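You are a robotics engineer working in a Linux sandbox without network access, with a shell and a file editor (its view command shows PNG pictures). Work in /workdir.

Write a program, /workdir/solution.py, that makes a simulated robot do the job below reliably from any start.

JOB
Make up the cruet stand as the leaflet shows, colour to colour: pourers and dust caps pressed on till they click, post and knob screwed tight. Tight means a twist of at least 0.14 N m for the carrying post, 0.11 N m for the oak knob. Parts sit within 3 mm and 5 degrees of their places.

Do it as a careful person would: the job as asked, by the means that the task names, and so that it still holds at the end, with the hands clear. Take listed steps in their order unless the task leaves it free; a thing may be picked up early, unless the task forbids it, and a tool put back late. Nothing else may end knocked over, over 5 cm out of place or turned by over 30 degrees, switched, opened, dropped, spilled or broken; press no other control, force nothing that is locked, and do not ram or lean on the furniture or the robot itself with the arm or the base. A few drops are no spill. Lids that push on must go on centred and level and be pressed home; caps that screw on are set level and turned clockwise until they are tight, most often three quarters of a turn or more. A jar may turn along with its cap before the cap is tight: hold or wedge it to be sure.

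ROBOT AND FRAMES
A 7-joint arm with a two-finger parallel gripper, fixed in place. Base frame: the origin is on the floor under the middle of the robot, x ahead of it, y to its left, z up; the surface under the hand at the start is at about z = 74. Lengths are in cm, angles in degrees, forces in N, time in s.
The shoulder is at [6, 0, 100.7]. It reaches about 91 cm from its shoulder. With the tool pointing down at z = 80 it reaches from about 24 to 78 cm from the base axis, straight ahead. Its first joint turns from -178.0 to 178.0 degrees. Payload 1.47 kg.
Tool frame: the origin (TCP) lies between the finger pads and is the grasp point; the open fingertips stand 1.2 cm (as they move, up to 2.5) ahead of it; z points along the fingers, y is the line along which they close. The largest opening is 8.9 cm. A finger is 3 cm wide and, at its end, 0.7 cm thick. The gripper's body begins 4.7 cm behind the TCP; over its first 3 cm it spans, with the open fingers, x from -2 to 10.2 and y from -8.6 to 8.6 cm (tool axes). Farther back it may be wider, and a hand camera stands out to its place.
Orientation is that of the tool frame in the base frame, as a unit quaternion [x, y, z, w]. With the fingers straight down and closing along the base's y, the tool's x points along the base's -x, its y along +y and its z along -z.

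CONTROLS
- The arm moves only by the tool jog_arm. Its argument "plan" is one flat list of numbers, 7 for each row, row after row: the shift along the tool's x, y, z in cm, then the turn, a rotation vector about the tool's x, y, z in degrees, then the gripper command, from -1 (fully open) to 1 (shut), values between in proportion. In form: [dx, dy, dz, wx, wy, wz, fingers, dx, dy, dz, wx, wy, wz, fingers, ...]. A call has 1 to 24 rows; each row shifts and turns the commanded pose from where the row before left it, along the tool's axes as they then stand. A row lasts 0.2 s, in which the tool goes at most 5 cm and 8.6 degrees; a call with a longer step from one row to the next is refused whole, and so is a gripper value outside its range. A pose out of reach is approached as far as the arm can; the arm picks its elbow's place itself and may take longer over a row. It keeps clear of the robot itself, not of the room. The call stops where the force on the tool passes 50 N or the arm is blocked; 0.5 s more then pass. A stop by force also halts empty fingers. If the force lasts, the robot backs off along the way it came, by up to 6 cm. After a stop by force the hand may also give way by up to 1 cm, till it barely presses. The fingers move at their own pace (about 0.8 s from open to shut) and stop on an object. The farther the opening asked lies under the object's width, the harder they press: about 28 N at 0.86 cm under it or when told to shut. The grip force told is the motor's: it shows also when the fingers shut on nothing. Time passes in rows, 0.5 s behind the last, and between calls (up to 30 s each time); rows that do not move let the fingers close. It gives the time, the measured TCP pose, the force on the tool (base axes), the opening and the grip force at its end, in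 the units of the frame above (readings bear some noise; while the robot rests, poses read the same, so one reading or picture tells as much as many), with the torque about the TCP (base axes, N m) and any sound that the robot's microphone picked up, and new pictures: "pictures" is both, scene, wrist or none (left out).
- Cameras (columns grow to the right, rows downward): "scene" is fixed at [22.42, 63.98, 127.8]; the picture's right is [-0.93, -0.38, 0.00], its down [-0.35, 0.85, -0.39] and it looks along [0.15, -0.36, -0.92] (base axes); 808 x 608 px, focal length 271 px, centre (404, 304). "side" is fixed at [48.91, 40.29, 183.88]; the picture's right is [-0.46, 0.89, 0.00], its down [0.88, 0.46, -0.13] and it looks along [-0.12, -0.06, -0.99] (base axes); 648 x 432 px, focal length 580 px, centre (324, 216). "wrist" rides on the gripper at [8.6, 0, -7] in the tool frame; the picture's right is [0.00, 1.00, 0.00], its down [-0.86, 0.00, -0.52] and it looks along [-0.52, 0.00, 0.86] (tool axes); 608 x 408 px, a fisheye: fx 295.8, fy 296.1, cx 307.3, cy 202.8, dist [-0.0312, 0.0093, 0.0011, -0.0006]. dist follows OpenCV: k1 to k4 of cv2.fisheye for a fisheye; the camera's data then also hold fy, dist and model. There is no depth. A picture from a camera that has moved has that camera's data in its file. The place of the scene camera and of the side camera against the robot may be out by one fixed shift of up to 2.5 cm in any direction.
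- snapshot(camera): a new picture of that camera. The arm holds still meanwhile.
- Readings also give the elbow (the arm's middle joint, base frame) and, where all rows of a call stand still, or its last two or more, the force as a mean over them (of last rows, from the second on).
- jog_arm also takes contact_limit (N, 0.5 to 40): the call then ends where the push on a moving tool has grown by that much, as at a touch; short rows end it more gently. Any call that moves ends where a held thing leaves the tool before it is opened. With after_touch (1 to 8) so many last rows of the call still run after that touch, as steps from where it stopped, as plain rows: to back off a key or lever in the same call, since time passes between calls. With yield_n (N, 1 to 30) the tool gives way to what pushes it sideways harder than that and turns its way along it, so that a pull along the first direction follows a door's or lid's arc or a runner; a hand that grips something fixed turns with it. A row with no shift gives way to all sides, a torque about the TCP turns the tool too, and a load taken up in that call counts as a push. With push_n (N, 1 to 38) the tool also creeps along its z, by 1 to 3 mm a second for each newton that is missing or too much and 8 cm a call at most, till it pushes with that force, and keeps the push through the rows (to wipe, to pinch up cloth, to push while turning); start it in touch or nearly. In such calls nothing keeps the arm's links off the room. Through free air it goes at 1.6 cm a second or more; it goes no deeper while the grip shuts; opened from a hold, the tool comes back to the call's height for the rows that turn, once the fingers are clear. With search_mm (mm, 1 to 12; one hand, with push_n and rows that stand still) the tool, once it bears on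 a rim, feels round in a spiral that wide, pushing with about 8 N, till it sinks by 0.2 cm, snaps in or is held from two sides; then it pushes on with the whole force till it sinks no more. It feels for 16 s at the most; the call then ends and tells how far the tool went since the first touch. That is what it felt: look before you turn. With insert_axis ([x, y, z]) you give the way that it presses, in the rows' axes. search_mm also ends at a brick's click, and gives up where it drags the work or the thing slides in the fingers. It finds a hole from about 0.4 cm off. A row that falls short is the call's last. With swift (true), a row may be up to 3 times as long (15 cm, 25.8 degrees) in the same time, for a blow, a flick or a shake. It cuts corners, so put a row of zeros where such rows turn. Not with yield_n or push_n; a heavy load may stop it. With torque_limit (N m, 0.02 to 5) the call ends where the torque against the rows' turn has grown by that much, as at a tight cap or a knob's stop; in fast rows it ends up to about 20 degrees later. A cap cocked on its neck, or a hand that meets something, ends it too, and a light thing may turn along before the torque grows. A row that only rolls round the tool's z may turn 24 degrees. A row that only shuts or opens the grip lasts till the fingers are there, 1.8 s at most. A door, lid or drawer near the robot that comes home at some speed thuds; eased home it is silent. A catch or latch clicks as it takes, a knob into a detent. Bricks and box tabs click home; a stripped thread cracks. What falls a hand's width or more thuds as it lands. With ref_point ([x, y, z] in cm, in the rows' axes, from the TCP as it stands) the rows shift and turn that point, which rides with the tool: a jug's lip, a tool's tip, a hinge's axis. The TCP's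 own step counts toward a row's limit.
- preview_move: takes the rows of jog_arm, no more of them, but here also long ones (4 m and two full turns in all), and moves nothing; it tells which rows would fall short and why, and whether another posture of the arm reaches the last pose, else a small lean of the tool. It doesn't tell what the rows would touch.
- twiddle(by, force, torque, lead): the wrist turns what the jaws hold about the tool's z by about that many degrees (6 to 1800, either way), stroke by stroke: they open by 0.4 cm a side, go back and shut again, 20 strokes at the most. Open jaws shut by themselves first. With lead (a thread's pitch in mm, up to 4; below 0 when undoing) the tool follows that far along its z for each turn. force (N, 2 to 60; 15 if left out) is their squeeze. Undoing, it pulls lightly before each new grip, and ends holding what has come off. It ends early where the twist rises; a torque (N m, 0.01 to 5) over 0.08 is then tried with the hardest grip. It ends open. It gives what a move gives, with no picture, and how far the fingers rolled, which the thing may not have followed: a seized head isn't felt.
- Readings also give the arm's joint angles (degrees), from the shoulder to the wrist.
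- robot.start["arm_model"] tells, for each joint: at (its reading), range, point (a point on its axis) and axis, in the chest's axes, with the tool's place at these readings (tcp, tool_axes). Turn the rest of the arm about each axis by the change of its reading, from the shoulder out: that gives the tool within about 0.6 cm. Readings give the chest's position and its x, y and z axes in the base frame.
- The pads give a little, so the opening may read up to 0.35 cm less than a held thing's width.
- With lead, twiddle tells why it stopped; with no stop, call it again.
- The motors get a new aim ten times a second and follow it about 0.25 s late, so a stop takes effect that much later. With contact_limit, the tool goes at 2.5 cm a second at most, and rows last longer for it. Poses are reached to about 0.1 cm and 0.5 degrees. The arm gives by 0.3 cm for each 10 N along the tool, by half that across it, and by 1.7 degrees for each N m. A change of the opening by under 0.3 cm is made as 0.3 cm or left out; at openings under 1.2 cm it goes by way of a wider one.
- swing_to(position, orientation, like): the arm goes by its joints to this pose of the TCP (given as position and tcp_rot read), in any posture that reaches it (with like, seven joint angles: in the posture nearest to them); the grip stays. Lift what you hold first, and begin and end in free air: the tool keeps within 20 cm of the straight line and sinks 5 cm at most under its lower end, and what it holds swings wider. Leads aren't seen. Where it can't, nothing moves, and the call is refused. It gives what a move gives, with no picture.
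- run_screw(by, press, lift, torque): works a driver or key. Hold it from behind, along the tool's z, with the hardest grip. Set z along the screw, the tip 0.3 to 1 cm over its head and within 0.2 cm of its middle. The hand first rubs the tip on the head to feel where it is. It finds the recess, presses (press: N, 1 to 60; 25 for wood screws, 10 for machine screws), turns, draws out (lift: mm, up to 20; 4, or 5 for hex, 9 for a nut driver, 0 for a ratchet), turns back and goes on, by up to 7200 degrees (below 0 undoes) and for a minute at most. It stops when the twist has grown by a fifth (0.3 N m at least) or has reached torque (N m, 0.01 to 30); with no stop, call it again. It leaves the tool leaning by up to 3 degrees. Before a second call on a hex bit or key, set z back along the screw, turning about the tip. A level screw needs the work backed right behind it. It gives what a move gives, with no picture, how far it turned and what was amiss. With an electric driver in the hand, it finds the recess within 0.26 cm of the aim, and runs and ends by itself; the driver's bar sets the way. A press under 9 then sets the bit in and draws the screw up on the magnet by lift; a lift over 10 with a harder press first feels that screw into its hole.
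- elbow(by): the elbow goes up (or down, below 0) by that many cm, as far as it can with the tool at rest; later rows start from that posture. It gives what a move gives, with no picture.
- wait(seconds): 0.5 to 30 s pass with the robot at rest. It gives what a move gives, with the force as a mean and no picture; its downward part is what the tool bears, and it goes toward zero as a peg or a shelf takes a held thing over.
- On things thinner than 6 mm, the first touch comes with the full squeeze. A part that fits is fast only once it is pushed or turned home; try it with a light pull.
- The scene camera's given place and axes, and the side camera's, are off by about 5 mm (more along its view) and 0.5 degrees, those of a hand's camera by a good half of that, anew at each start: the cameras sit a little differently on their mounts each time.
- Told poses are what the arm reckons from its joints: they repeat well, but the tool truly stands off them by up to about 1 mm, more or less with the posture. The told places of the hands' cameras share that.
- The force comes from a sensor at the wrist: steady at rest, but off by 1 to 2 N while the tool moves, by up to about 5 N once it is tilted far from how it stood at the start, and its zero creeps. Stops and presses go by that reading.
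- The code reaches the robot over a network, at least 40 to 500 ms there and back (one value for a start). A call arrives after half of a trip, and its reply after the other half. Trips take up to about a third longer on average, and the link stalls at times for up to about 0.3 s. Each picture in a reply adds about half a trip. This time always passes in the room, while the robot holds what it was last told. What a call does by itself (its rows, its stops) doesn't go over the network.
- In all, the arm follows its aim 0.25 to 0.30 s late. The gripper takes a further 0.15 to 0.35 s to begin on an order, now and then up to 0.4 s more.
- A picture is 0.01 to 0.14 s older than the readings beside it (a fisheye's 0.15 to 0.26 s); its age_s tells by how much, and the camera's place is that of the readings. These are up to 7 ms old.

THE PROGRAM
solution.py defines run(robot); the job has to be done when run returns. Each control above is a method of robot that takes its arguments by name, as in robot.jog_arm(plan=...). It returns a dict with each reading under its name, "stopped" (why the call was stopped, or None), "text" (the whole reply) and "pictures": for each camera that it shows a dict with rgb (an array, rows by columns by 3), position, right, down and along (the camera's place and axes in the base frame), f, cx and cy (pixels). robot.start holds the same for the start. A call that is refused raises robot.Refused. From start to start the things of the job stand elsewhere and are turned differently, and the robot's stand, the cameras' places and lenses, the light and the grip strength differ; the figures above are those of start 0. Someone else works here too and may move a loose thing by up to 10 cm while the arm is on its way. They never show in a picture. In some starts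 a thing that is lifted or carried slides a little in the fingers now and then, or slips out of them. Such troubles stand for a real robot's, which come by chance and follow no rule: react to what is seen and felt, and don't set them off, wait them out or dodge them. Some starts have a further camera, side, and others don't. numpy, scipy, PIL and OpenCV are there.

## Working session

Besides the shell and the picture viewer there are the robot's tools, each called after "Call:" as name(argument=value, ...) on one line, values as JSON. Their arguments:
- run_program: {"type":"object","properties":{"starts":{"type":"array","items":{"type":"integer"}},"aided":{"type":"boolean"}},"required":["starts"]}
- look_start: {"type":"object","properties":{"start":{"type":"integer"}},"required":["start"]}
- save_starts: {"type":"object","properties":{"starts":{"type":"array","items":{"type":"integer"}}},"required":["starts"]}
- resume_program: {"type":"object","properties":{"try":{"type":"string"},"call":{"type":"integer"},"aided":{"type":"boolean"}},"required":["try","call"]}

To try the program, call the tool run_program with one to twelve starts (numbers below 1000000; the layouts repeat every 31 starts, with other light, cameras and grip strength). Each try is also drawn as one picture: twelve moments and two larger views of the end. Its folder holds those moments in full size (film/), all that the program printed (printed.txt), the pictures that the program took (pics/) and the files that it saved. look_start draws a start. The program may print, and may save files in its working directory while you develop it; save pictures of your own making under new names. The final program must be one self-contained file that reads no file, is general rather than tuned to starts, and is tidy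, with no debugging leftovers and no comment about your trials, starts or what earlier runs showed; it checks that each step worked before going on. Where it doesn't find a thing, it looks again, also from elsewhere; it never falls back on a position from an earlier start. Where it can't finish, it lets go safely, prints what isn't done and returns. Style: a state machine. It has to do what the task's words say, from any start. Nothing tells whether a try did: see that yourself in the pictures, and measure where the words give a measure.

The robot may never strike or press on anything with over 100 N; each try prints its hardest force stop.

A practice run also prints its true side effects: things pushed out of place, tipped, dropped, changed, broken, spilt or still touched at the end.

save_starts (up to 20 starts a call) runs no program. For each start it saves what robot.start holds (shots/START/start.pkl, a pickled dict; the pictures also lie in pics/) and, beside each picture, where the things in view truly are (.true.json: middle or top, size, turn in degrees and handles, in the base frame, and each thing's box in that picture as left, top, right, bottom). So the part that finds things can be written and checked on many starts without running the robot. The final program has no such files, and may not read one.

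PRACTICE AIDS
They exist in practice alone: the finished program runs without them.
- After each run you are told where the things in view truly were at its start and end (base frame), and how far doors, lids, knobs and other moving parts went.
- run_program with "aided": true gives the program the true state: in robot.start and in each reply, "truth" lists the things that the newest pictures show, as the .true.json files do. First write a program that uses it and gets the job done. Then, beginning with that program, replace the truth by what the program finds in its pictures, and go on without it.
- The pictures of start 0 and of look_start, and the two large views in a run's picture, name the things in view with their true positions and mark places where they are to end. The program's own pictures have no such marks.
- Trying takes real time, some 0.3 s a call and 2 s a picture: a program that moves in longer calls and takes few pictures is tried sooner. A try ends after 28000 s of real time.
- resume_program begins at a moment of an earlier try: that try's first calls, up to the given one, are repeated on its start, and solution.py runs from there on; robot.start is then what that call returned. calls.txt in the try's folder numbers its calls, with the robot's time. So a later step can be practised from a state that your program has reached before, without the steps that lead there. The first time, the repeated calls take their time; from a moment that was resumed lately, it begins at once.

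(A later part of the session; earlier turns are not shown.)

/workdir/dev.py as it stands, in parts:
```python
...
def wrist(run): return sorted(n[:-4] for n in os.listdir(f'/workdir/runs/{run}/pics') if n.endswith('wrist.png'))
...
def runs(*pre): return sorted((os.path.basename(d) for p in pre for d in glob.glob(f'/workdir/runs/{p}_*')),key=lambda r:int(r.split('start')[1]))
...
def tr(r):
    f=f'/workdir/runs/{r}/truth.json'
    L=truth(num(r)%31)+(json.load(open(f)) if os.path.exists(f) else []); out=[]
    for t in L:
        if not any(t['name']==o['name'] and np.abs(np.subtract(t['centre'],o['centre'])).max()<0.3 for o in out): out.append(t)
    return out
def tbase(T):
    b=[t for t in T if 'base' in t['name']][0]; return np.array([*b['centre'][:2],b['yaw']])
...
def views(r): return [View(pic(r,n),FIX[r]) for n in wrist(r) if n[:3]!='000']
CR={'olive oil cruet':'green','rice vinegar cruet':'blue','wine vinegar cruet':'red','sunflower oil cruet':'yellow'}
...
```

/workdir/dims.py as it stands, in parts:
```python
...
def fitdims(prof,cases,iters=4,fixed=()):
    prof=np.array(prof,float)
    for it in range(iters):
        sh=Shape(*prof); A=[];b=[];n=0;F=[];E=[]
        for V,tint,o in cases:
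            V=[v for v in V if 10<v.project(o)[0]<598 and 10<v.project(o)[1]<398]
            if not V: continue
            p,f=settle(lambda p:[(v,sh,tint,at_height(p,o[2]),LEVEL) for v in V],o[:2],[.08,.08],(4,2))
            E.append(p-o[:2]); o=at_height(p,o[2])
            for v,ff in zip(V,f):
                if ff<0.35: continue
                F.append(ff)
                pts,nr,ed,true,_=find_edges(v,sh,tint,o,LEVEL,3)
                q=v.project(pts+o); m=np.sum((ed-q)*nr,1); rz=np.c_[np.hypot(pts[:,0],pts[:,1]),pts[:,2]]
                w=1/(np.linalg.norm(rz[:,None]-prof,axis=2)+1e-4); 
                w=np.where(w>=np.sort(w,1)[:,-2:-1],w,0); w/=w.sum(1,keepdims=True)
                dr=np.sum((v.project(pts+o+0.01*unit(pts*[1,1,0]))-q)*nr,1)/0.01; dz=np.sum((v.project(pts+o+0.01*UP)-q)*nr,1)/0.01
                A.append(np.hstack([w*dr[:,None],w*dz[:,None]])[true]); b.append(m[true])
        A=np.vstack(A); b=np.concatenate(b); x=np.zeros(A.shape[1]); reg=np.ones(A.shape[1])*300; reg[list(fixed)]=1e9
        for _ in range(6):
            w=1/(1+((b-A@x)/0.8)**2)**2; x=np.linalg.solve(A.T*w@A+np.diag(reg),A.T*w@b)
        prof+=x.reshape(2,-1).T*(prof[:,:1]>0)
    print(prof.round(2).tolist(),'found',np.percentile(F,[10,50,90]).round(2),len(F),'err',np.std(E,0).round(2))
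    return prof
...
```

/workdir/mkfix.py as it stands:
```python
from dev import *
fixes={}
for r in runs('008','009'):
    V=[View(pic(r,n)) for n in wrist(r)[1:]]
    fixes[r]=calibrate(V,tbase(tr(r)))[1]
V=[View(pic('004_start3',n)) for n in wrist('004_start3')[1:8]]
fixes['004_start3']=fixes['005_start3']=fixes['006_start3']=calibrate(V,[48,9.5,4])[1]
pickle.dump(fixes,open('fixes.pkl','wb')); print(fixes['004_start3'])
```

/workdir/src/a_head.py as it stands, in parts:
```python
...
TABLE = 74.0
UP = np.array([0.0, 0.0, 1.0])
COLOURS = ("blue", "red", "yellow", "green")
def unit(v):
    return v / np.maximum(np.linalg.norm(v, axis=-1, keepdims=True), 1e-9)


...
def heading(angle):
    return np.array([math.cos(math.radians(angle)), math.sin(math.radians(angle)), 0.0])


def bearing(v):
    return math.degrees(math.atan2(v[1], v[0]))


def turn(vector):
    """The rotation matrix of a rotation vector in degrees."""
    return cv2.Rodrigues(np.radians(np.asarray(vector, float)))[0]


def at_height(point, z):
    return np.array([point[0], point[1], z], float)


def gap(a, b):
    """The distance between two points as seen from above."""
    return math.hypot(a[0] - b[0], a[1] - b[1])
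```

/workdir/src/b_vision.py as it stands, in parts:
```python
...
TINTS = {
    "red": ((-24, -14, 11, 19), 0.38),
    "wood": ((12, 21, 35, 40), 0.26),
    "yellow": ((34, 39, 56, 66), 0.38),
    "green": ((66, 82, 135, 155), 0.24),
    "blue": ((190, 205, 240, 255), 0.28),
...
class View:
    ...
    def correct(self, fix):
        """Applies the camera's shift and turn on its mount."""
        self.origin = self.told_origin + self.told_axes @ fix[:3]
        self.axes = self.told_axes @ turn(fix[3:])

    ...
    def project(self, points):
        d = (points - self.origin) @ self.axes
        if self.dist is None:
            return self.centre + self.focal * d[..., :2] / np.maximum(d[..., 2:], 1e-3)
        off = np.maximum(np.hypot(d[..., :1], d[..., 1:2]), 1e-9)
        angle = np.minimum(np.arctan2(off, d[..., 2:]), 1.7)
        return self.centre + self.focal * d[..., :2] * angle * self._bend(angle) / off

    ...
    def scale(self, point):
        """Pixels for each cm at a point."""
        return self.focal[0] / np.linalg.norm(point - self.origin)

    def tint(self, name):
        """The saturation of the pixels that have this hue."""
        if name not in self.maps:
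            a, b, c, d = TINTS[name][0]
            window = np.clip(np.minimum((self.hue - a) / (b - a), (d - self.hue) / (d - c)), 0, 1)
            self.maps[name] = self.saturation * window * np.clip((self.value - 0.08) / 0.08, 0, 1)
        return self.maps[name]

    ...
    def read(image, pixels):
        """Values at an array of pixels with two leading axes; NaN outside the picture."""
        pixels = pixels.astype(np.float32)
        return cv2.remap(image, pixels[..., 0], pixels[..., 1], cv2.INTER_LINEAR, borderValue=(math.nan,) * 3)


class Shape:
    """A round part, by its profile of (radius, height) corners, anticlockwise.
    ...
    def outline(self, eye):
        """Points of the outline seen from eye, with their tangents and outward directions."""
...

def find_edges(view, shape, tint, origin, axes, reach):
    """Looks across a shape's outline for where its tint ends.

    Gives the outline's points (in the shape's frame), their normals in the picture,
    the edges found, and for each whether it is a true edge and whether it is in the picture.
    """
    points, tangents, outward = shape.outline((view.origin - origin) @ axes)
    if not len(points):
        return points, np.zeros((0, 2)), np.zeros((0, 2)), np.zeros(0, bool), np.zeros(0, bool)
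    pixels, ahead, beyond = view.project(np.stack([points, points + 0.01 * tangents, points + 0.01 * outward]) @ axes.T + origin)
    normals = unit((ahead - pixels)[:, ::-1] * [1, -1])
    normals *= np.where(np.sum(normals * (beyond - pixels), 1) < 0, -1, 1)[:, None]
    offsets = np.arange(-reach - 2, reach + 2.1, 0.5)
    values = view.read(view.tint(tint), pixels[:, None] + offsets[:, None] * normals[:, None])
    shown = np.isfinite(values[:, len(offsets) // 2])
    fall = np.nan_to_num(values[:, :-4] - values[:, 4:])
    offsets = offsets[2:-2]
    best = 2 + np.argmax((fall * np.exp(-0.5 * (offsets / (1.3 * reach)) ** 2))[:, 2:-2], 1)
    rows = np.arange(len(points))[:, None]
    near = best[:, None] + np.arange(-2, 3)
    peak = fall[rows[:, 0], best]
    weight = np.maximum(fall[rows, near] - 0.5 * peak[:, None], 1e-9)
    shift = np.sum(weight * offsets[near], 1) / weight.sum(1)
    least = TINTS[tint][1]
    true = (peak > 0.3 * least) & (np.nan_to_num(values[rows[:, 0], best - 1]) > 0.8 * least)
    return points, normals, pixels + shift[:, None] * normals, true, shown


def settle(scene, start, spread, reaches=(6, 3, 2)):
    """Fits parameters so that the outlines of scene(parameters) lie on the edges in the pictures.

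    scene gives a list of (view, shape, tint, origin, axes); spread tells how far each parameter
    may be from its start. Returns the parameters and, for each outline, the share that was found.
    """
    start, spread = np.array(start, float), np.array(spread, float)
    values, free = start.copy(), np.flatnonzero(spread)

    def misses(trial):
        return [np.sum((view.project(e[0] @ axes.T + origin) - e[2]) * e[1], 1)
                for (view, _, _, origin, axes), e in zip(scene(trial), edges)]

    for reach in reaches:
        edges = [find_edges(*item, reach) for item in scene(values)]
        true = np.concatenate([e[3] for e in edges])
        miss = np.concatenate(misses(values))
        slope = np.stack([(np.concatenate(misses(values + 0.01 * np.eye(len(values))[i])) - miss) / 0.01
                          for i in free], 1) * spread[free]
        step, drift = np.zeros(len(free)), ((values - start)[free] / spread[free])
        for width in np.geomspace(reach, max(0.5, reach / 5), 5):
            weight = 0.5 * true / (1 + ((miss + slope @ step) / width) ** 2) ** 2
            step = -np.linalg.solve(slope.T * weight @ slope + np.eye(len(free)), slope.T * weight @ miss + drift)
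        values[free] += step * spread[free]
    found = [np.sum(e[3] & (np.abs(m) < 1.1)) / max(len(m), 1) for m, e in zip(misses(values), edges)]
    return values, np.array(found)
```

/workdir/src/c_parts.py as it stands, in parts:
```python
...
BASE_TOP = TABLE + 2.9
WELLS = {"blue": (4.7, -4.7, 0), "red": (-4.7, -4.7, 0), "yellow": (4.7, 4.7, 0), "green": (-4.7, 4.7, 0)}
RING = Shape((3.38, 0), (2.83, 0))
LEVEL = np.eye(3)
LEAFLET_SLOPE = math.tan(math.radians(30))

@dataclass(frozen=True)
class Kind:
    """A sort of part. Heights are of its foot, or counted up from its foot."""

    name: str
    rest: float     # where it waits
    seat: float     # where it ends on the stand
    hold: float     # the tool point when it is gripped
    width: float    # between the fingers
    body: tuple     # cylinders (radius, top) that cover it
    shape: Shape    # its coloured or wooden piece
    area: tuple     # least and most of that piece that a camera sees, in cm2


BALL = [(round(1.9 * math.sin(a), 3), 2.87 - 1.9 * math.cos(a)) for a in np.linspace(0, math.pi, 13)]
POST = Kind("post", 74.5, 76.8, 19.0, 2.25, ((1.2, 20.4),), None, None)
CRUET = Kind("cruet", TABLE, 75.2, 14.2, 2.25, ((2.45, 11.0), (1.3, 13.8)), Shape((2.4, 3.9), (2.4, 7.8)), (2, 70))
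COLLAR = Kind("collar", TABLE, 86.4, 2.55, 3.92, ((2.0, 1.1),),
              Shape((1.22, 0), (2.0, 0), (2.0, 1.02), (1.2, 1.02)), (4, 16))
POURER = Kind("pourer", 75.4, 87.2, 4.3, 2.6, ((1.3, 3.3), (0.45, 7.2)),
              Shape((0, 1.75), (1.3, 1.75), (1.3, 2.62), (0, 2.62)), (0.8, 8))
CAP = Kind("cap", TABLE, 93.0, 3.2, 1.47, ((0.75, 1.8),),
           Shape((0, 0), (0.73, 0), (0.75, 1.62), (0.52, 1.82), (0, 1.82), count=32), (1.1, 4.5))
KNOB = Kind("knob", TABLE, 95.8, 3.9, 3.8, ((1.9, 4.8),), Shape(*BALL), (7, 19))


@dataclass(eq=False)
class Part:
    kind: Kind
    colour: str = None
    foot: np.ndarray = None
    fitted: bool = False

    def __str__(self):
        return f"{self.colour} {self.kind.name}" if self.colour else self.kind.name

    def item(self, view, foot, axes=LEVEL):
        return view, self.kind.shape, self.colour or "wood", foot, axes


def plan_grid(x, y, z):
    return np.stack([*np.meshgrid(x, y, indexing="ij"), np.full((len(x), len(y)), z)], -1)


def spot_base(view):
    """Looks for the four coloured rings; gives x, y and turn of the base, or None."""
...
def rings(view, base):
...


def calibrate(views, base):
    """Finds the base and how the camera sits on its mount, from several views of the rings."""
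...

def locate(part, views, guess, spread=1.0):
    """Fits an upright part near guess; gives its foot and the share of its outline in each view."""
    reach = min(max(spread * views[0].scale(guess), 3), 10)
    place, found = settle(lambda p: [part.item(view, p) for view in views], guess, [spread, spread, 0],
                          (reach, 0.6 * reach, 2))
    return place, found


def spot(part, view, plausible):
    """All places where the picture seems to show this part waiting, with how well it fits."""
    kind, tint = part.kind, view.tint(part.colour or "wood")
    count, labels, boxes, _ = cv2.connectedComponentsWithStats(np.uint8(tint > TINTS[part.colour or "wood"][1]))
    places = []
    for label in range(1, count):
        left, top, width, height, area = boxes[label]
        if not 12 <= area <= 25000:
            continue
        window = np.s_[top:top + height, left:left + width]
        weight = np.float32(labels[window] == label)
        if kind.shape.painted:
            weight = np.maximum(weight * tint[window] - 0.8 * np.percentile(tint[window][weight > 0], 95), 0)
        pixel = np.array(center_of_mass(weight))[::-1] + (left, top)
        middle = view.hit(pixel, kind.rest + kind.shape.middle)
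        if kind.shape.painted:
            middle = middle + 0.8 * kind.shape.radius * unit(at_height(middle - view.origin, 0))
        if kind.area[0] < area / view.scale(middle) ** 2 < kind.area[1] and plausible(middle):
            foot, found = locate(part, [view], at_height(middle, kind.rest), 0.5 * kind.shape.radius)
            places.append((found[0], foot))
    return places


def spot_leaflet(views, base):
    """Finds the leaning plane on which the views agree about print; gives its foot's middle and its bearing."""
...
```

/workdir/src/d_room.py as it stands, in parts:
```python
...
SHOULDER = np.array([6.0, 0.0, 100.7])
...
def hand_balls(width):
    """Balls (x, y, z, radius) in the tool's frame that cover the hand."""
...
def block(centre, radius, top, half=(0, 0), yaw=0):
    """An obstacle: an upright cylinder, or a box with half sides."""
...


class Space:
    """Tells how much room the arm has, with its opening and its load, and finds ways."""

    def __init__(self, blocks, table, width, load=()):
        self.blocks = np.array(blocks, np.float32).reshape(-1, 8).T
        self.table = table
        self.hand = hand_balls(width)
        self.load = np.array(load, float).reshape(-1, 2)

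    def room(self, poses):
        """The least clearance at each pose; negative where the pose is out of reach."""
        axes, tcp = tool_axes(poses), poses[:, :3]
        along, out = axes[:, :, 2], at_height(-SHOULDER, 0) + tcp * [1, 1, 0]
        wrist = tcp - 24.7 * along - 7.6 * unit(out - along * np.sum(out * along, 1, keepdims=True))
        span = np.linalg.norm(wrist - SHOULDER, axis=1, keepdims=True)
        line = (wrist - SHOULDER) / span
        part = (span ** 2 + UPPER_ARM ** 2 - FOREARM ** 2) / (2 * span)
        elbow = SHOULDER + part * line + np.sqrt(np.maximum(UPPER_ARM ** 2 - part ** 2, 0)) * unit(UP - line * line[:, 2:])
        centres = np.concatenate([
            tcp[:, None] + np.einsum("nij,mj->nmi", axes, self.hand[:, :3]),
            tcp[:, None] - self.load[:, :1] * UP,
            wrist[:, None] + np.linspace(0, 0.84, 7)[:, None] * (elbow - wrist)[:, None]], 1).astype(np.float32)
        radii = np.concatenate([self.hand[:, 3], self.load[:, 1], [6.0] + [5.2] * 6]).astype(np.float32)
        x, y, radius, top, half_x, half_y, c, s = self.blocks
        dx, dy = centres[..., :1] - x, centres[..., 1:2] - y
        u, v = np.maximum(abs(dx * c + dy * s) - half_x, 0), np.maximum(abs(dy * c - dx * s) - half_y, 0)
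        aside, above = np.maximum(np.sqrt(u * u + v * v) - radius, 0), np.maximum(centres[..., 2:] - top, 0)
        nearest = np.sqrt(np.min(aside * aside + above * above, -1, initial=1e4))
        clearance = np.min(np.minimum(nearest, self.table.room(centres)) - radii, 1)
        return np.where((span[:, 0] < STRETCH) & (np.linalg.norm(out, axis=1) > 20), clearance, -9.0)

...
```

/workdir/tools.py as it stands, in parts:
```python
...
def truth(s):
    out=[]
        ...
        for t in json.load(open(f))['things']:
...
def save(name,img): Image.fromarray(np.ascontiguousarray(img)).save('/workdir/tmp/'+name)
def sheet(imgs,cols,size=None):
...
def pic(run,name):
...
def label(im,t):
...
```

View /workdir/tmp/a.png

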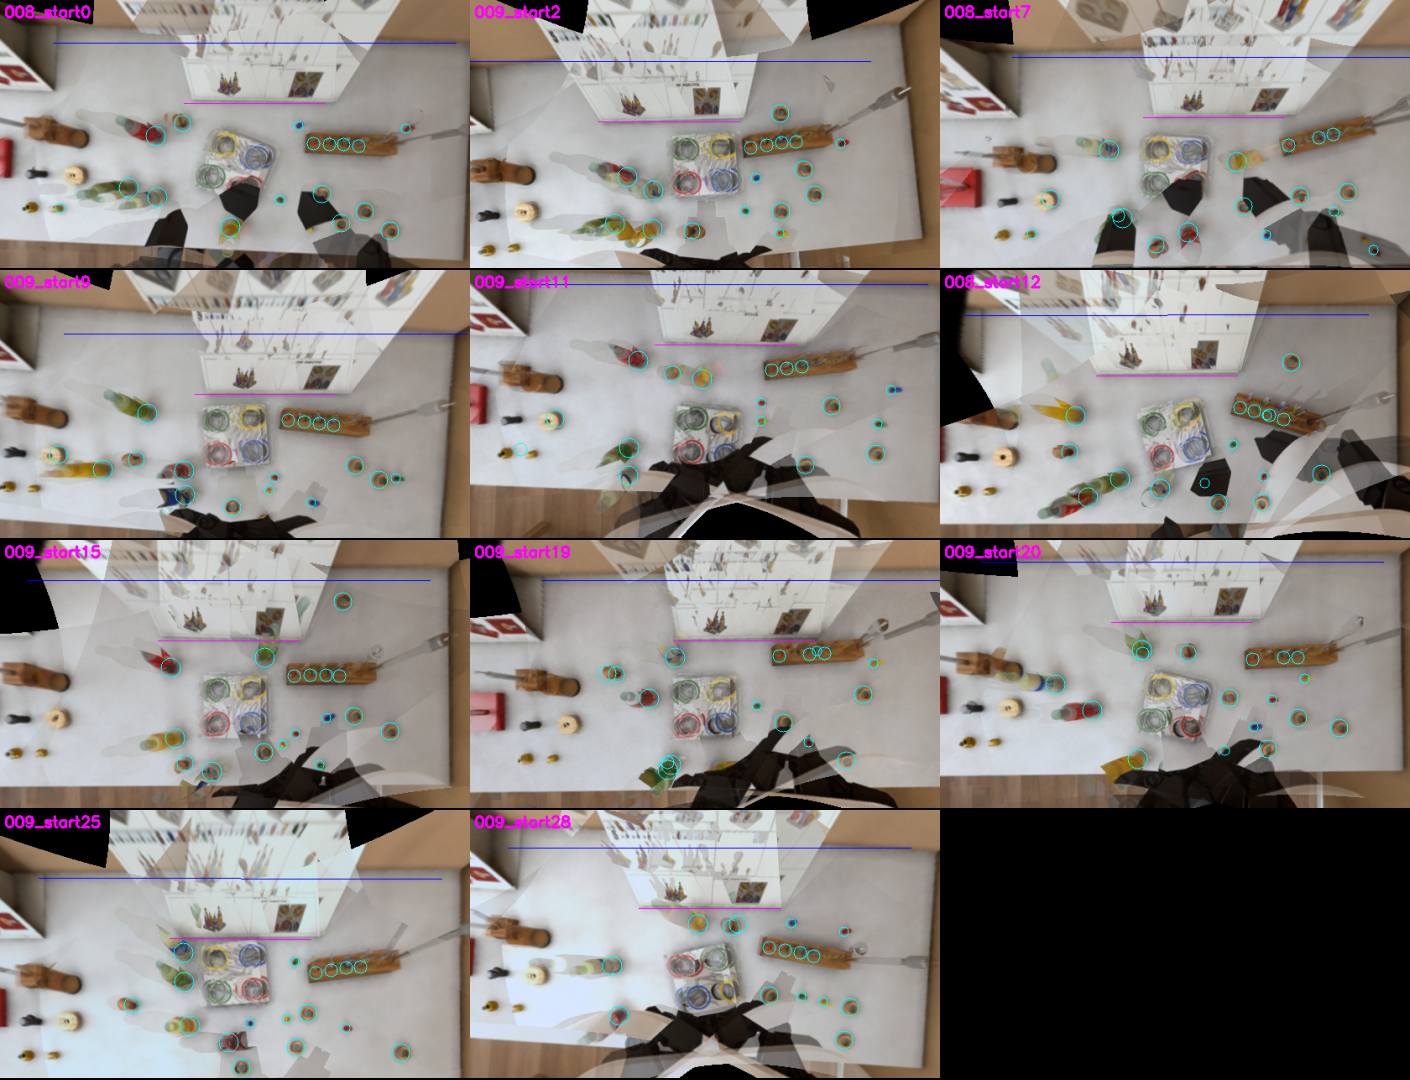

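```bash
cd /workdir && python - <<'EOF'
s=open('src/b_vision.py').read()
a=s.index('def find_edges'); b=s.index('def settle')
s=s[:a]+'''def find_edges(view, shape, tint, origin, axes, reach):
    """Looks across a shape's outline for where its tint ends.

    Gives the outline's points (in the shape's frame), their normals in the picture,
    the edges found, and for each whether it is a true edge.
    """
    points, tangents, outward = shape.outline((view.origin - origin) @ axes)
    if not len(points):
        return points, np.zeros((0, 2)), np.zeros((0, 2)), np.zeros(0, bool)
    nudged = np.stack([points, points + 0.01 * tangents, points + 0.01 * outward])
    pixels, ahead, beyond = view.project(nudged @ axes.T + origin)
    normals = unit((ahead - pixels)[:, ::-1] * [1, -1])
    normals *= np.where(np.sum(normals * (beyond - pixels), 1) < 0, -1, 1)[:, None]

    def across(image, offsets):
        return view.read(image, pixels[:, None] + offsets[..., None] * normals[:, None])

    offsets = np.arange(-reach - 1, reach + 1.1, 0.5)
    values = across(view.tint(tint), offsets)
    fall = np.nan_to_num(values[:, :-4] - values[:, 4:])
    best = np.argmax(fall * np.exp(-0.5 * (offsets[2:-2] / (1.3 * reach)) ** 2), 1)
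    rows, least = np.arange(len(points)), TINTS[tint][1]
    true = (fall[rows, best] > 0.3 * least) & (values[rows, best] > 0.8 * least)
    # The tint tells which edge it is; the plain colours tell where it lies.
    near = offsets[best + 2, None] + np.arange(-2.5, 3.1, 0.5)
    colours = np.nan_to_num(across(view.rgb, near))
    change = colours[:, 3:] - colours[:, :-3]
    steep = np.einsum("nkc,nc->nk", change, colours[:, 9] - colours[:, 2])
    weight = np.maximum(steep - 0.6 * steep.max(1, keepdims=True), 1e-9)
    shift = np.sum(weight * (near[:, :-3] + 0.75), 1) / weight.sum(1)
    return points, normals, pixels + shift[:, None] * normals, true


'''+s[b:]
s=s.replace("found = [np.sum(e[3] & (np.abs(m) < 1.1)) / max(len(m), 1) for","found = [np.sum(e[3] * np.exp(-(m / 1.2) ** 2)) / max(len(m), 1) for")
open('src/b_vision.py','w').write(s)
s=open('dims.py').read().replace("true,_=find","true=find"); open('dims.py','w').write(s)
EOF
python dims.py; python mkfix.py;  python - <<'EOF'
from dims import *
T=truth(3)
allv={r:list(zip(wrist(r),views(r))) for r in ('005_start3','006_start3')}
def cases(r,pred,lo,hi,dmax=24):
    out=[]
    for t in T:
        c=pred(t['name'])
        if c:
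            o=at_height(t['centre'],74); L=[v for n,v in allv[r] if lo<=int(n[:3])<=hi and np.linalg.norm(v.origin-o-UP)<dmax]
            if L: out.append((L,c,o))
    return out
print('label'); fitdims([(2.38,4),(2.38,7.8)],cases('005_start3',lambda n:CR.get(n),90,133,32))
print('collar'); fitdims([(1.25,0),(2,0),(2,1.1),(1.25,1.1)],cases('005_start3',lambda n:'collar' in n and 'wood',90,176,26),fixed=[4,5])
print('cap'); fitdims([(0,0),(.75,0),(.75,1.6),(.6,1.8),(0,1.8)],cases('006_start3',lambda n:'cap' in n and n.split()[0],273,314,26)+cases('005_start3',lambda n:'cap' in n and n.split()[0],90,263,26),fixed=[5,6])
print('band'); fitdims([(0,3.1),(1.3,3.1),(1.3,4.0),(0,4.0)],cases('005_start3',lambda n:'pourer' in n and n.split()[0],90,263,26))
for r in runs('008','009')[:6]:
    V=views(r); B,fix,found=calibrate(V,tbase(tr(r)))
    def scene(p):
        for v in V: v.correct(p[3:9])
        return [(a,b_,c,o+p[9]*UP,x) for v in V for a,b_,c,o,x in rings(v,p[:3])]
    p,_=settle(scene,[*B,*fix,0],[1,1,3,.5,.5,1,.5,.5,.5,1],(2,2,2)); print(r,fix.round(2),p[9].round(2),np.median(found).round(2))
    if r.endswith('t0'): fitdims(RING.profile+[0,2.9],[(V,c,at_height(o,74)) for _,_,c,o,_ in rings(V[0],B)],fixed=[2,3])
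EOF
```

```text
blue
[[2.39, 4.07], [2.42, 7.87]] found [0.62 0.73 0.78] 61 err [0.07 0.1 ]
red
[[2.4, 4.03], [2.41, 7.88]] found [0.49 0.72 0.78] 71 err [0.07 0.09]
yellow
[[2.39, 4.01], [2.43, 7.86]] found [0.46 0.59 0.74] 66 err [0.06 0.08]
green
[[2.4, 4.04], [2.42, 7.89]] found [0.48 0.72 0.79] 64 err [0.06 0.09]
red
[[0.0, 0.0], [0.66, 0.0], [0.71, 1.66], [0.0, 1.8]] found [0.75 0.94 0.98] 62 err [0.06 0.08]
[[0.88, 3.41], [1.28, 3.31], [1.31, 4.13], [0.8, 4.3]] found [0.5  0.59 0.73] 60 err [0.07 0.09]
green
[[0.0, 0.0], [0.67, 0.0], [0.73, 1.65], [0.0, 1.8]] found [0.79 0.95 0.98] 64 err [0.07 0.09]
[[0.75, 3.08], [1.3, 3.35], [1.31, 4.05], [0.73, 4.28]] found [0.39 0.53 0.61] 47 err [0.06 0.08]
yellow
[[0.0, 0.0], [0.67, 0.0], [0.72, 1.64], [0.0, 1.8]] found [0.82 0.93 0.97] 65 err [0.07 0.09]
[[0.63, 2.73], [1.12, 3.35], [1.34, 4.09], [0.66, 4.3]] found [0.39 0.54 0.67] 47 err [0.07 0.07]
[[1.32, 0.0], [1.92, 0.0], [2.06, 0.94], [1.22, 1.05]] found [0.49 0.74 0.9 ] 243 err [0.06 0.08]
[-0.14767835  0.02243481  0.78798522  0.01553666 -0.04948571 -0.05057098]
label
[[2.41, 3.89], [2.43, 7.82]] found [0.49 0.66 0.73] 10 err [0.06 0.09]
collar
[[1.29, 0.0], [1.96, 0.0], [2.03, 0.96], [1.25, 1.01]] found [0.51 0.72 0.91] 21 err [0.04 0.03]
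cap
[[0.0, 0.0], [0.72, 0.0], [0.74, 1.61], [0.56, 1.83], [0.0, 1.8]] found [0.45 0.86 0.98] 26 err [0.1  0.03]
band
[[0.0, 3.1], [1.28, 3.13], [1.31, 4.05], [0.0, 4.0]] found [0.49 0.65 0.79] 4 err [0.03 0.04]
008_start0 [-0.1  -0.12  0.19 -0.08  0.02  0.04] 0.05 0.85
[[3.39, 2.9], [2.84, 2.9]] found [0.61 0.84 0.94] 35 err [0.01 0.01]
009_start2 [-0.08  0.3   0.29 -0.21 -0.04  0.09] -0.0 0.86
008_start7 [-0.04  0.05  0.29 -0.06  0.06  0.05] 0.02 0.83
009_start9 [-0.13  0.07  0.22 -0.05 -0.07  0.22] -0.04 0.86
009_start11 [-0.05 -0.    0.02 -0.03  0.35  0.09] -0.01 0.84
008_start12 [-0.08  0.1  -0.23 -0.08  0.17 -0.06] -0.0 0.9
```

```bash
cd /workdir && sed -i 's/Shape((2.4, 3.9), (2.4, 7.8))/Shape((2.41, 4.0), (2.42, 7.87))/; s/Shape((1.22, 0), (2.0, 0), (2.0, 1.02), (1.2, 1.02))/Shape((1.27, 0), (1.97, 0), (2.02, 1.0), (1.25, 1.02))/; s/(1.3, 2.62), (0, 2.62)/(1.3, 2.66), (0, 2.66)/; s/Shape((0, 0), (0.73, 0), (0.75, 1.62), (0.52, 1.82), (0, 1.82), count=32)/Shape((0, 0), (0.71, 0), (0.74, 1.62), (0.55, 1.82), (0, 1.82), count=32)/; s/RING = Shape((3.38, 0), (2.83, 0))/RING = Shape((3.39, 0), (2.84, 0))/' src/c_parts.py; python - <<'EOF'
from dev import *
ims=[]
for r,n in (('004_start3',58),('004_start3',62),('004_start3',63),('005_start3',96),('005_start3',142),('005_start3',185),('006_start3',279),('005_start3',91),('006_start3',315)):
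    p=pic(r,f'{n:03d}_wrist'); ims.append(label(p['rgb'][40:380,104:504],f"{n} z{p['position'][2]-7:.1f}"))
save('a.png',sheet(ims,3))
EOF
```

```text
(no output)
```

View /workdir/tmp/a.png

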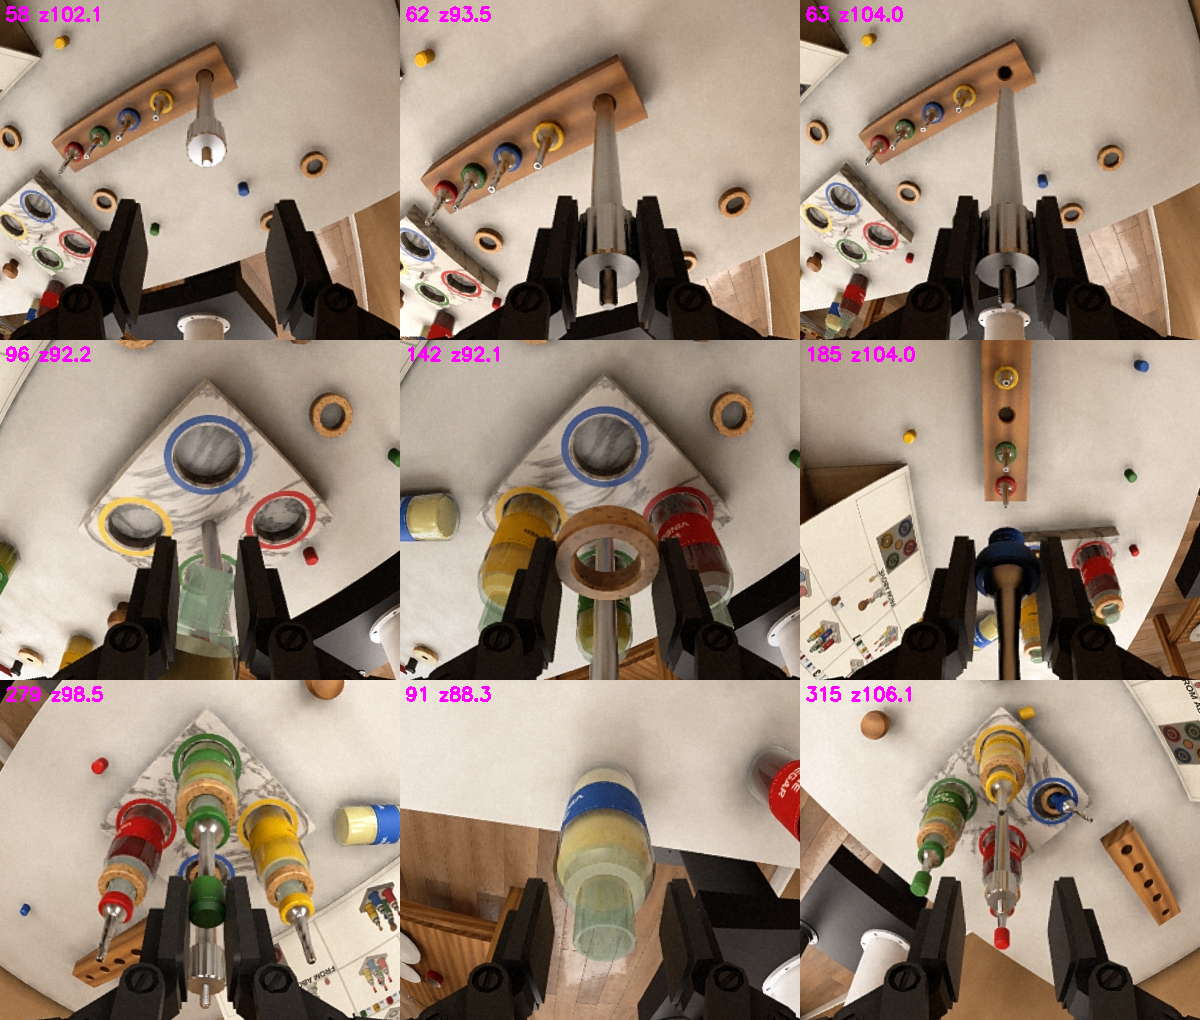

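```bash
cd /workdir && python - <<'EOF'
s=open('src/c_parts.py').read()
a=s.index('@dataclass(frozen=True)'); b=s.index('def plan_grid')
s=s[:a]+'''@dataclass(frozen=True)
class Kind:
    """A sort of part. Heights are of its foot, or counted up from its foot."""

    name: str
    rest: float            # where it waits
    entry: float           # where it first meets the stand
    seat: float            # where it ends
    hold: float            # the fingertips when it is gripped
    width: float           # between the fingers
    body: tuple            # cylinders (radius, top) that cover it
    shape: Shape = None    # its coloured or wooden piece
    area: tuple = None     # least and most of that piece that a camera sees, in cm2
    likeness: float = 0    # least share of that piece's outline to believe in it
    torque: float = 0      # N m to screw it home
    clicks: bool = False


BALL = [(round(1.9 * math.sin(a), 3), 2.87 - 1.9 * math.cos(a)) for a in np.linspace(0, math.pi, 13)]
POST = Kind("post", 74.5, 78.2, 76.8, 16.5, 2.25, ((1.2, 20.4),), torque=0.2)
CRUET = Kind("cruet", TABLE, 76.9, 75.2, 11.7, 2.25, ((2.45, 11.0), (1.3, 13.8)),
             Shape((2.41, 4.0), (2.42, 7.87)), (2, 70), 0.45)
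COLLAR = Kind("collar", TABLE, 89.0, 86.4, 0.05, 3.92, ((2.0, 1.1),),
              Shape((1.27, 0), (1.97, 0), (2.02, 1.0), (1.25, 1.02)), (4, 16), 0.6)
POURER = Kind("pourer", 75.4, 89.0, 87.2, 1.8, 2.6, ((1.3, 3.3), (0.45, 7.2)),
              Shape((0, 1.75), (1.3, 1.75), (1.3, 2.66), (0, 2.66)), (0.8, 8), 0.35, clicks=True)
CAP = Kind("cap", TABLE, 94.4, 93.0, 0.5, 1.47, ((0.75, 1.8),),
           Shape((0, 0), (0.71, 0), (0.74, 1.62), (0.55, 1.82), (0, 1.82), count=32), (1.1, 4.5), 0.65, clicks=True)
KNOB = Kind("knob", TABLE, 97.2, 95.8, 1.4, 3.8, ((1.9, 4.8),), Shape(*BALL), (7, 19), 0.6, torque=0.16)
RACK = {"red": 0.0, "green": 4.5, "blue": 9.0, "yellow": 13.5, None: 18.8}


@dataclass(eq=False)
class Part:
    """One part; its colour is that of the well it belongs to."""

    kind: Kind
    colour: str = None
    foot: np.ndarray = None
    fitted: bool = False

    def __str__(self):
        return f"{self.kind.name} ({self.colour})" if self.colour else self.kind.name

    @property
    def tint(self):
        return "wood" if self.kind in (COLLAR, KNOB) else self.colour

    def item(self, view, foot, axes=LEVEL):
        return view, self.kind.shape, self.tint, foot, axes


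'''+s[b:]
s=s.replace('view.tint(part.colour or "wood")','view.tint(part.tint)').replace('TINTS[part.colour or "wood"]','TINTS[part.tint]')
s=s.replace('''def locate(part, views, guess, spread=1.0):''','''def locate(part, views, guess, spread=0.5, rise=0.0):''').replace("guess, [spread, spread, 0],","guess, [spread, spread, rise],").replace("spread * views[0].scale(guess), 3)","spread * max(view.scale(guess) for view in views), 3)")
open('src/c_parts.py','w').write(s)

s=open('src/d_room.py').read()
a=s.index('class Space')
s=s[:a]+'''def distance(blocks, points):
    """From each point to the nearest block."""
    x, y, radius, top, half_x, half_y, c, s = np.array(blocks, np.float32).reshape(-1, 8).T
    points = points.astype(np.float32)
    dx, dy = points[..., :1] - x, points[..., 1:2] - y
    u, v = np.maximum(abs(dx * c + dy * s) - half_x, 0), np.maximum(abs(dy * c - dx * s) - half_y, 0)
    aside, above = np.maximum(np.sqrt(u * u + v * v) - radius, 0), np.maximum(points[..., 2:] - top, 0)
    return np.sqrt(np.min(aside * aside + above * above, -1, initial=1e4))


'''+s[a:]
a=s.index('    def __init__(self, blocks'); b=s.index('    def room')
s=s[:a]+'''    def __init__(self, blocks, walls, width, load=()):
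        self.blocks, self.walls = np.array(blocks), walls
        self.hand = hand_balls(width)
        self.load = np.array(load, float).reshape(-1, 4)

'''+s[b:]
a=s.index('        centres = np.concatenate(['); b=s.index('        return np.where((span')
s=s[:a]+'''        balls = np.vstack([self.hand, self.load])
        centres = np.concatenate([tcp[:, None] + balls[:, :3] @ axes.transpose(0, 2, 1),
                                  wrist[:, None] + np.linspace(0, 0.84, 7)[:, None] * (elbow - wrist)[:, None]], 1)
        radii = np.concatenate([balls[:, 3], [6.0] + [5.2] * 6])
        clearance = np.min(np.minimum(distance(self.blocks, centres), self.walls(centres)) - radii, 1)
'''+s[b:]
open('src/d_room.py','w').write(s)
EOF
git init -q 2>/dev/null; mv src/e_arm.py src/f_arm.py
cat > src/e_table.py <<'EOF'


# ---------------------------------------------------------------- what is on the table

class Table:
    """Where the base, the rack, the leaflet and the parts are, as last seen."""

    def __init__(self):
        self.base = self.rack = self.leaflet = None
        self.sides = (-99.0, 99.0)
        self.parts = [Part(POST), *(Part(kind, c) for kind in (CRUET, COLLAR, POURER, CAP) for c in COLOURS), Part(KNOB)]
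        self.held = None

    def of(self, kind, colour=None):
        return next(p for p in self.parts if p.kind is kind and p.colour == colour)

    def waiting(self, *kinds):
        return [p for p in self.parts if p.kind in kinds and not p.fitted and p is not self.held]

    def place_for(self, part):
        well = turn(self.base[2] * UP) @ WELLS[part.colour] if part.colour else 0
        return at_height(self.base, part.kind.seat) + well

    def blocks(self, skip=(), rack=True):
        blocks = [block(self.base, 0, BASE_TOP, (8.7, 8.7), self.base[2])]
        if rack and self.rack is not None:
            blocks.append(block(self.rack + 9.5 * heading(self.rack[2]), 0, 77.1, (12.1, 2.8), self.rack[2]))
        return blocks + [block(p.foot, radius, p.foot[2] + top) for p in self.parts for radius, top in p.kind.body
                         if p.foot is not None and p is not self.held and p not in skip]

    def walls(self, points):
        """From each point to the leaflet, the wall behind it, or the ends of the work place."""
        foot, angle = self.leaflet
        depth, aside = (points - foot) @ heading(angle), (points - foot) @ heading(angle + 90)
        before = ((points[..., 2] - TABLE) * LEAFLET_SLOPE - depth) / math.hypot(1, LEAFLET_SLOPE)
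        sheet = np.hypot(np.maximum(before, 0), np.maximum(abs(aside) - 22.5, 0))
        return np.min([sheet, 18 - depth, aside - self.sides[0], self.sides[1] - aside], 0)

    def shows(self, view, point, skip=(), rack=True):
        """Whether a point is within reach and no known thing hides it."""
        sight = point + np.arange(0, 25, 0.7)[:, None] * unit(view.origin - point)
        return (20 < gap(point, SHOULDER) < 92 and self.walls(sight[:6]).min() > 0
                and distance(self.blocks(skip, rack), sight).min() > 0)

    def move_base(self, base):
        """Takes the base's new place, and that of all that stands on it."""
        for part in self.parts:
            if part.fitted:
                arm = part.foot - at_height(self.base, 0)
                part.foot = at_height(base, 0) + turn((base[2] - self.base[2]) * UP) @ arm
        self.base = base

    def see_base(self, view):
        """Checks the base's place in a picture; tells whether it was seen."""
        for attempt in range(2):
            guess = spot_base(view) if attempt else self.base
            if guess is not None:
                base, found = settle(lambda p: rings(view, p), guess, [0.5, 0.5, 2], (7, 4, 2) if attempt else (4, 2, 2))
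                if np.sort(found)[-3:].mean() > 0.3:
                    self.move_base(base)
                    return True
        return False

    def see_rack(self, views):
        """Finds the rack, and so the post, by the row of pourers; tells whether it was seen."""
        pourers = [p for p in self.waiting(POURER) if p.foot is None or p.foot[2] == POURER.rest]
        inside = pourers + self.waiting(POST)

        def slot(rack, part):
            return at_height(rack + RACK[part.colour] * heading(rack[2]), part.kind.rest)

        def fit(guess):
            rack, found = settle(lambda r: [p.item(v, slot(r, p)) for p in pourers for v in views], guess, [0.4, 0.4, 2], (4, 2))
            return np.sort(found.reshape(len(pourers), -1))[:, -2:].mean(), rack

        score, rack = fit(self.rack) if self.rack is not None else (0, None)
        for view in views if score < POURER.likeness else ():
            seen = [(RACK[p.colour], foot) for p in pourers
                    for found, foot in spot(p, view, lambda point: self.shows(view, point, inside, False)) if found > 0.25]
            for (a, first), (b, second) in itertools.product(seen, seen):
                if (b > a or len(pourers) == 1) and abs(gap(first, second) - (b - a)) < 0.6:
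                    yaw = bearing(second - first) if b > a else self.rack[2]
                    score, rack = max((score, rack), fit(at_height(first - a * heading(yaw), yaw)), key=lambda f: f[0])
            if score > 1.3 * POURER.likeness:
                break
        if score >= POURER.likeness:
            self.rack = rack
            for part in inside:
                part.foot = slot(rack, part)
        return score >= POURER.likeness

    def see_part(self, part, views, near=None):
        """Searches the pictures for a loose part, anywhere or near a point; tells whether it was seen."""
        places = []
        for view in views:
            def plausible(point):
                return ((near is None or gap(point, near) < 14) and self.shows(view, point, [part])
                        and all(gap(point, foot) > 0.8 for _, foot in places))

            for found, foot in spot(part, view, plausible):
                if found > 0.8 * part.kind.likeness:
                    foot, found = locate(part, views, foot, 0.3)
                    places.append((np.sort(found)[-2:].mean(), foot))
        places = [(score - 0.01 * max(gap(foot, self.base) - 25, 0), foot) for score, foot in places
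                  if score > part.kind.likeness]
        if places:
            part.foot = max(places, key=lambda place: place[0])[1]
        return bool(places)

    def identify(self, views):
        """Finds the parts whose places aren't known, the large ones first."""
        for kind in (CRUET, POURER, KNOB, COLLAR, CAP):
            for part in self.waiting(kind):
                if part.foot is None:
                    self.see_rack(views) if kind is POURER else self.see_part(part, views)
        foot, angle = self.leaflet
        aside = [(p.foot - foot) @ heading(angle + 90) for p in self.parts if p.foot is not None]
        if all(p.foot is not None for p in self.parts):
            self.sides = (min(*aside, self.sides[0] + 12.5 if self.sides[0] > -99 else 0) - 12.5,
                          max(*aside, self.sides[1] - 12.5 if self.sides[1] < 99 else 0) + 12.5)

    def update(self, view):
        """Follows the loose parts in a new picture; gives those that it shows."""
        seen = []
        for part in self.waiting(CRUET, KNOB, COLLAR, CAP):
            if part.foot is None:
                continue
            foot, found = locate(part, [view], part.foot)
            if found[0] > part.kind.likeness:
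                if np.linalg.norm(foot - view.origin) < 30 or gap(foot, part.foot) > 0.5:
                    part.foot = foot
                seen.append(part)
        for part in self.waiting(CRUET, KNOB, COLLAR, CAP):
            if part not in seen and part.foot is not None and self.see_part(part, [view], part.foot):
                seen.append(part)
        return seen
EOF
python - <<'EOF'
from dev import *
import time
maps={}
for r in runs('008','009'):
    V=views(r); T=tr(r); tb=Table(); tb.base=tbase(T); tb.leaflet=spot_leaflet(V[:3],tb.base)
    t=time.time(); tb.identify(V); line=f'{r} {time.time()-t:.1f}s'
    for part in tb.parts:
        TT=[t_['centre'] for t_ in T if (part.kind is CRUET and CR.get(t_['name'])==part.colour) or (part.kind is not CRUET and part.kind.name in t_['name'] and (part.tint if part.tint in COLOURS else '') in t_['name'])]
        if part.foot is None: line+=f' MISS {part}'; continue
        err=min([gap(part.foot,x) for x in TT] or [0])
        if err>0.25: line+=f' {part} {err:.2f}'
    print(line,np.round(tb.sides))
    old={p:p.foot for p in tb.parts}; t=time.time()
    for v in V:
        tb.update(v)
        for p in tb.parts:
            if p.foot is not None and gap(p.foot,old[p])>0.4: print('   moved',p,old[p].round(1),p.foot.round(1),V.index(v)); p.foot=old[p]
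    maps[r]=(tb.base,tb.rack,tb.leaflet,tb.sides,[p.foot for p in tb.parts])
print((time.time()-t)/len(V))
pickle.dump(maps,open('maps.pkl','wb'))
EOF
```

```text
008_start0 3.1s [-58.  49.]
009_start2 2.8s [-64.  29.]
008_start7 2.7s post 0.31 cruet (yellow) 0.25 collar (red) 0.32 collar (yellow) 0.28 MISS collar (green) pourer (red) 0.32 pourer (yellow) 0.33 pourer (green) 0.28 cap (red) 0.38 cap (yellow) 0.40 cap (green) 0.43 [-99.  99.]
009_start9 2.8s cap (green) 0.25 [-51.  61.]
009_start11 2.1s cruet (red) 0.25 [-62.  42.]
008_start12 2.4s [-64.  42.]
009_start15 2.0s post 0.28 collar (red) 0.26 pourer (red) 0.27 pourer (green) 0.25 [-60.  30.]
009_start19 2.3s [-51.  50.]
009_start20 2.0s [-59.  50.]
009_start25 1.4s [-60.  45.]
009_start28 1.9s collar (green) 0.26 [-54.  41.]
0.04736150635613336
```

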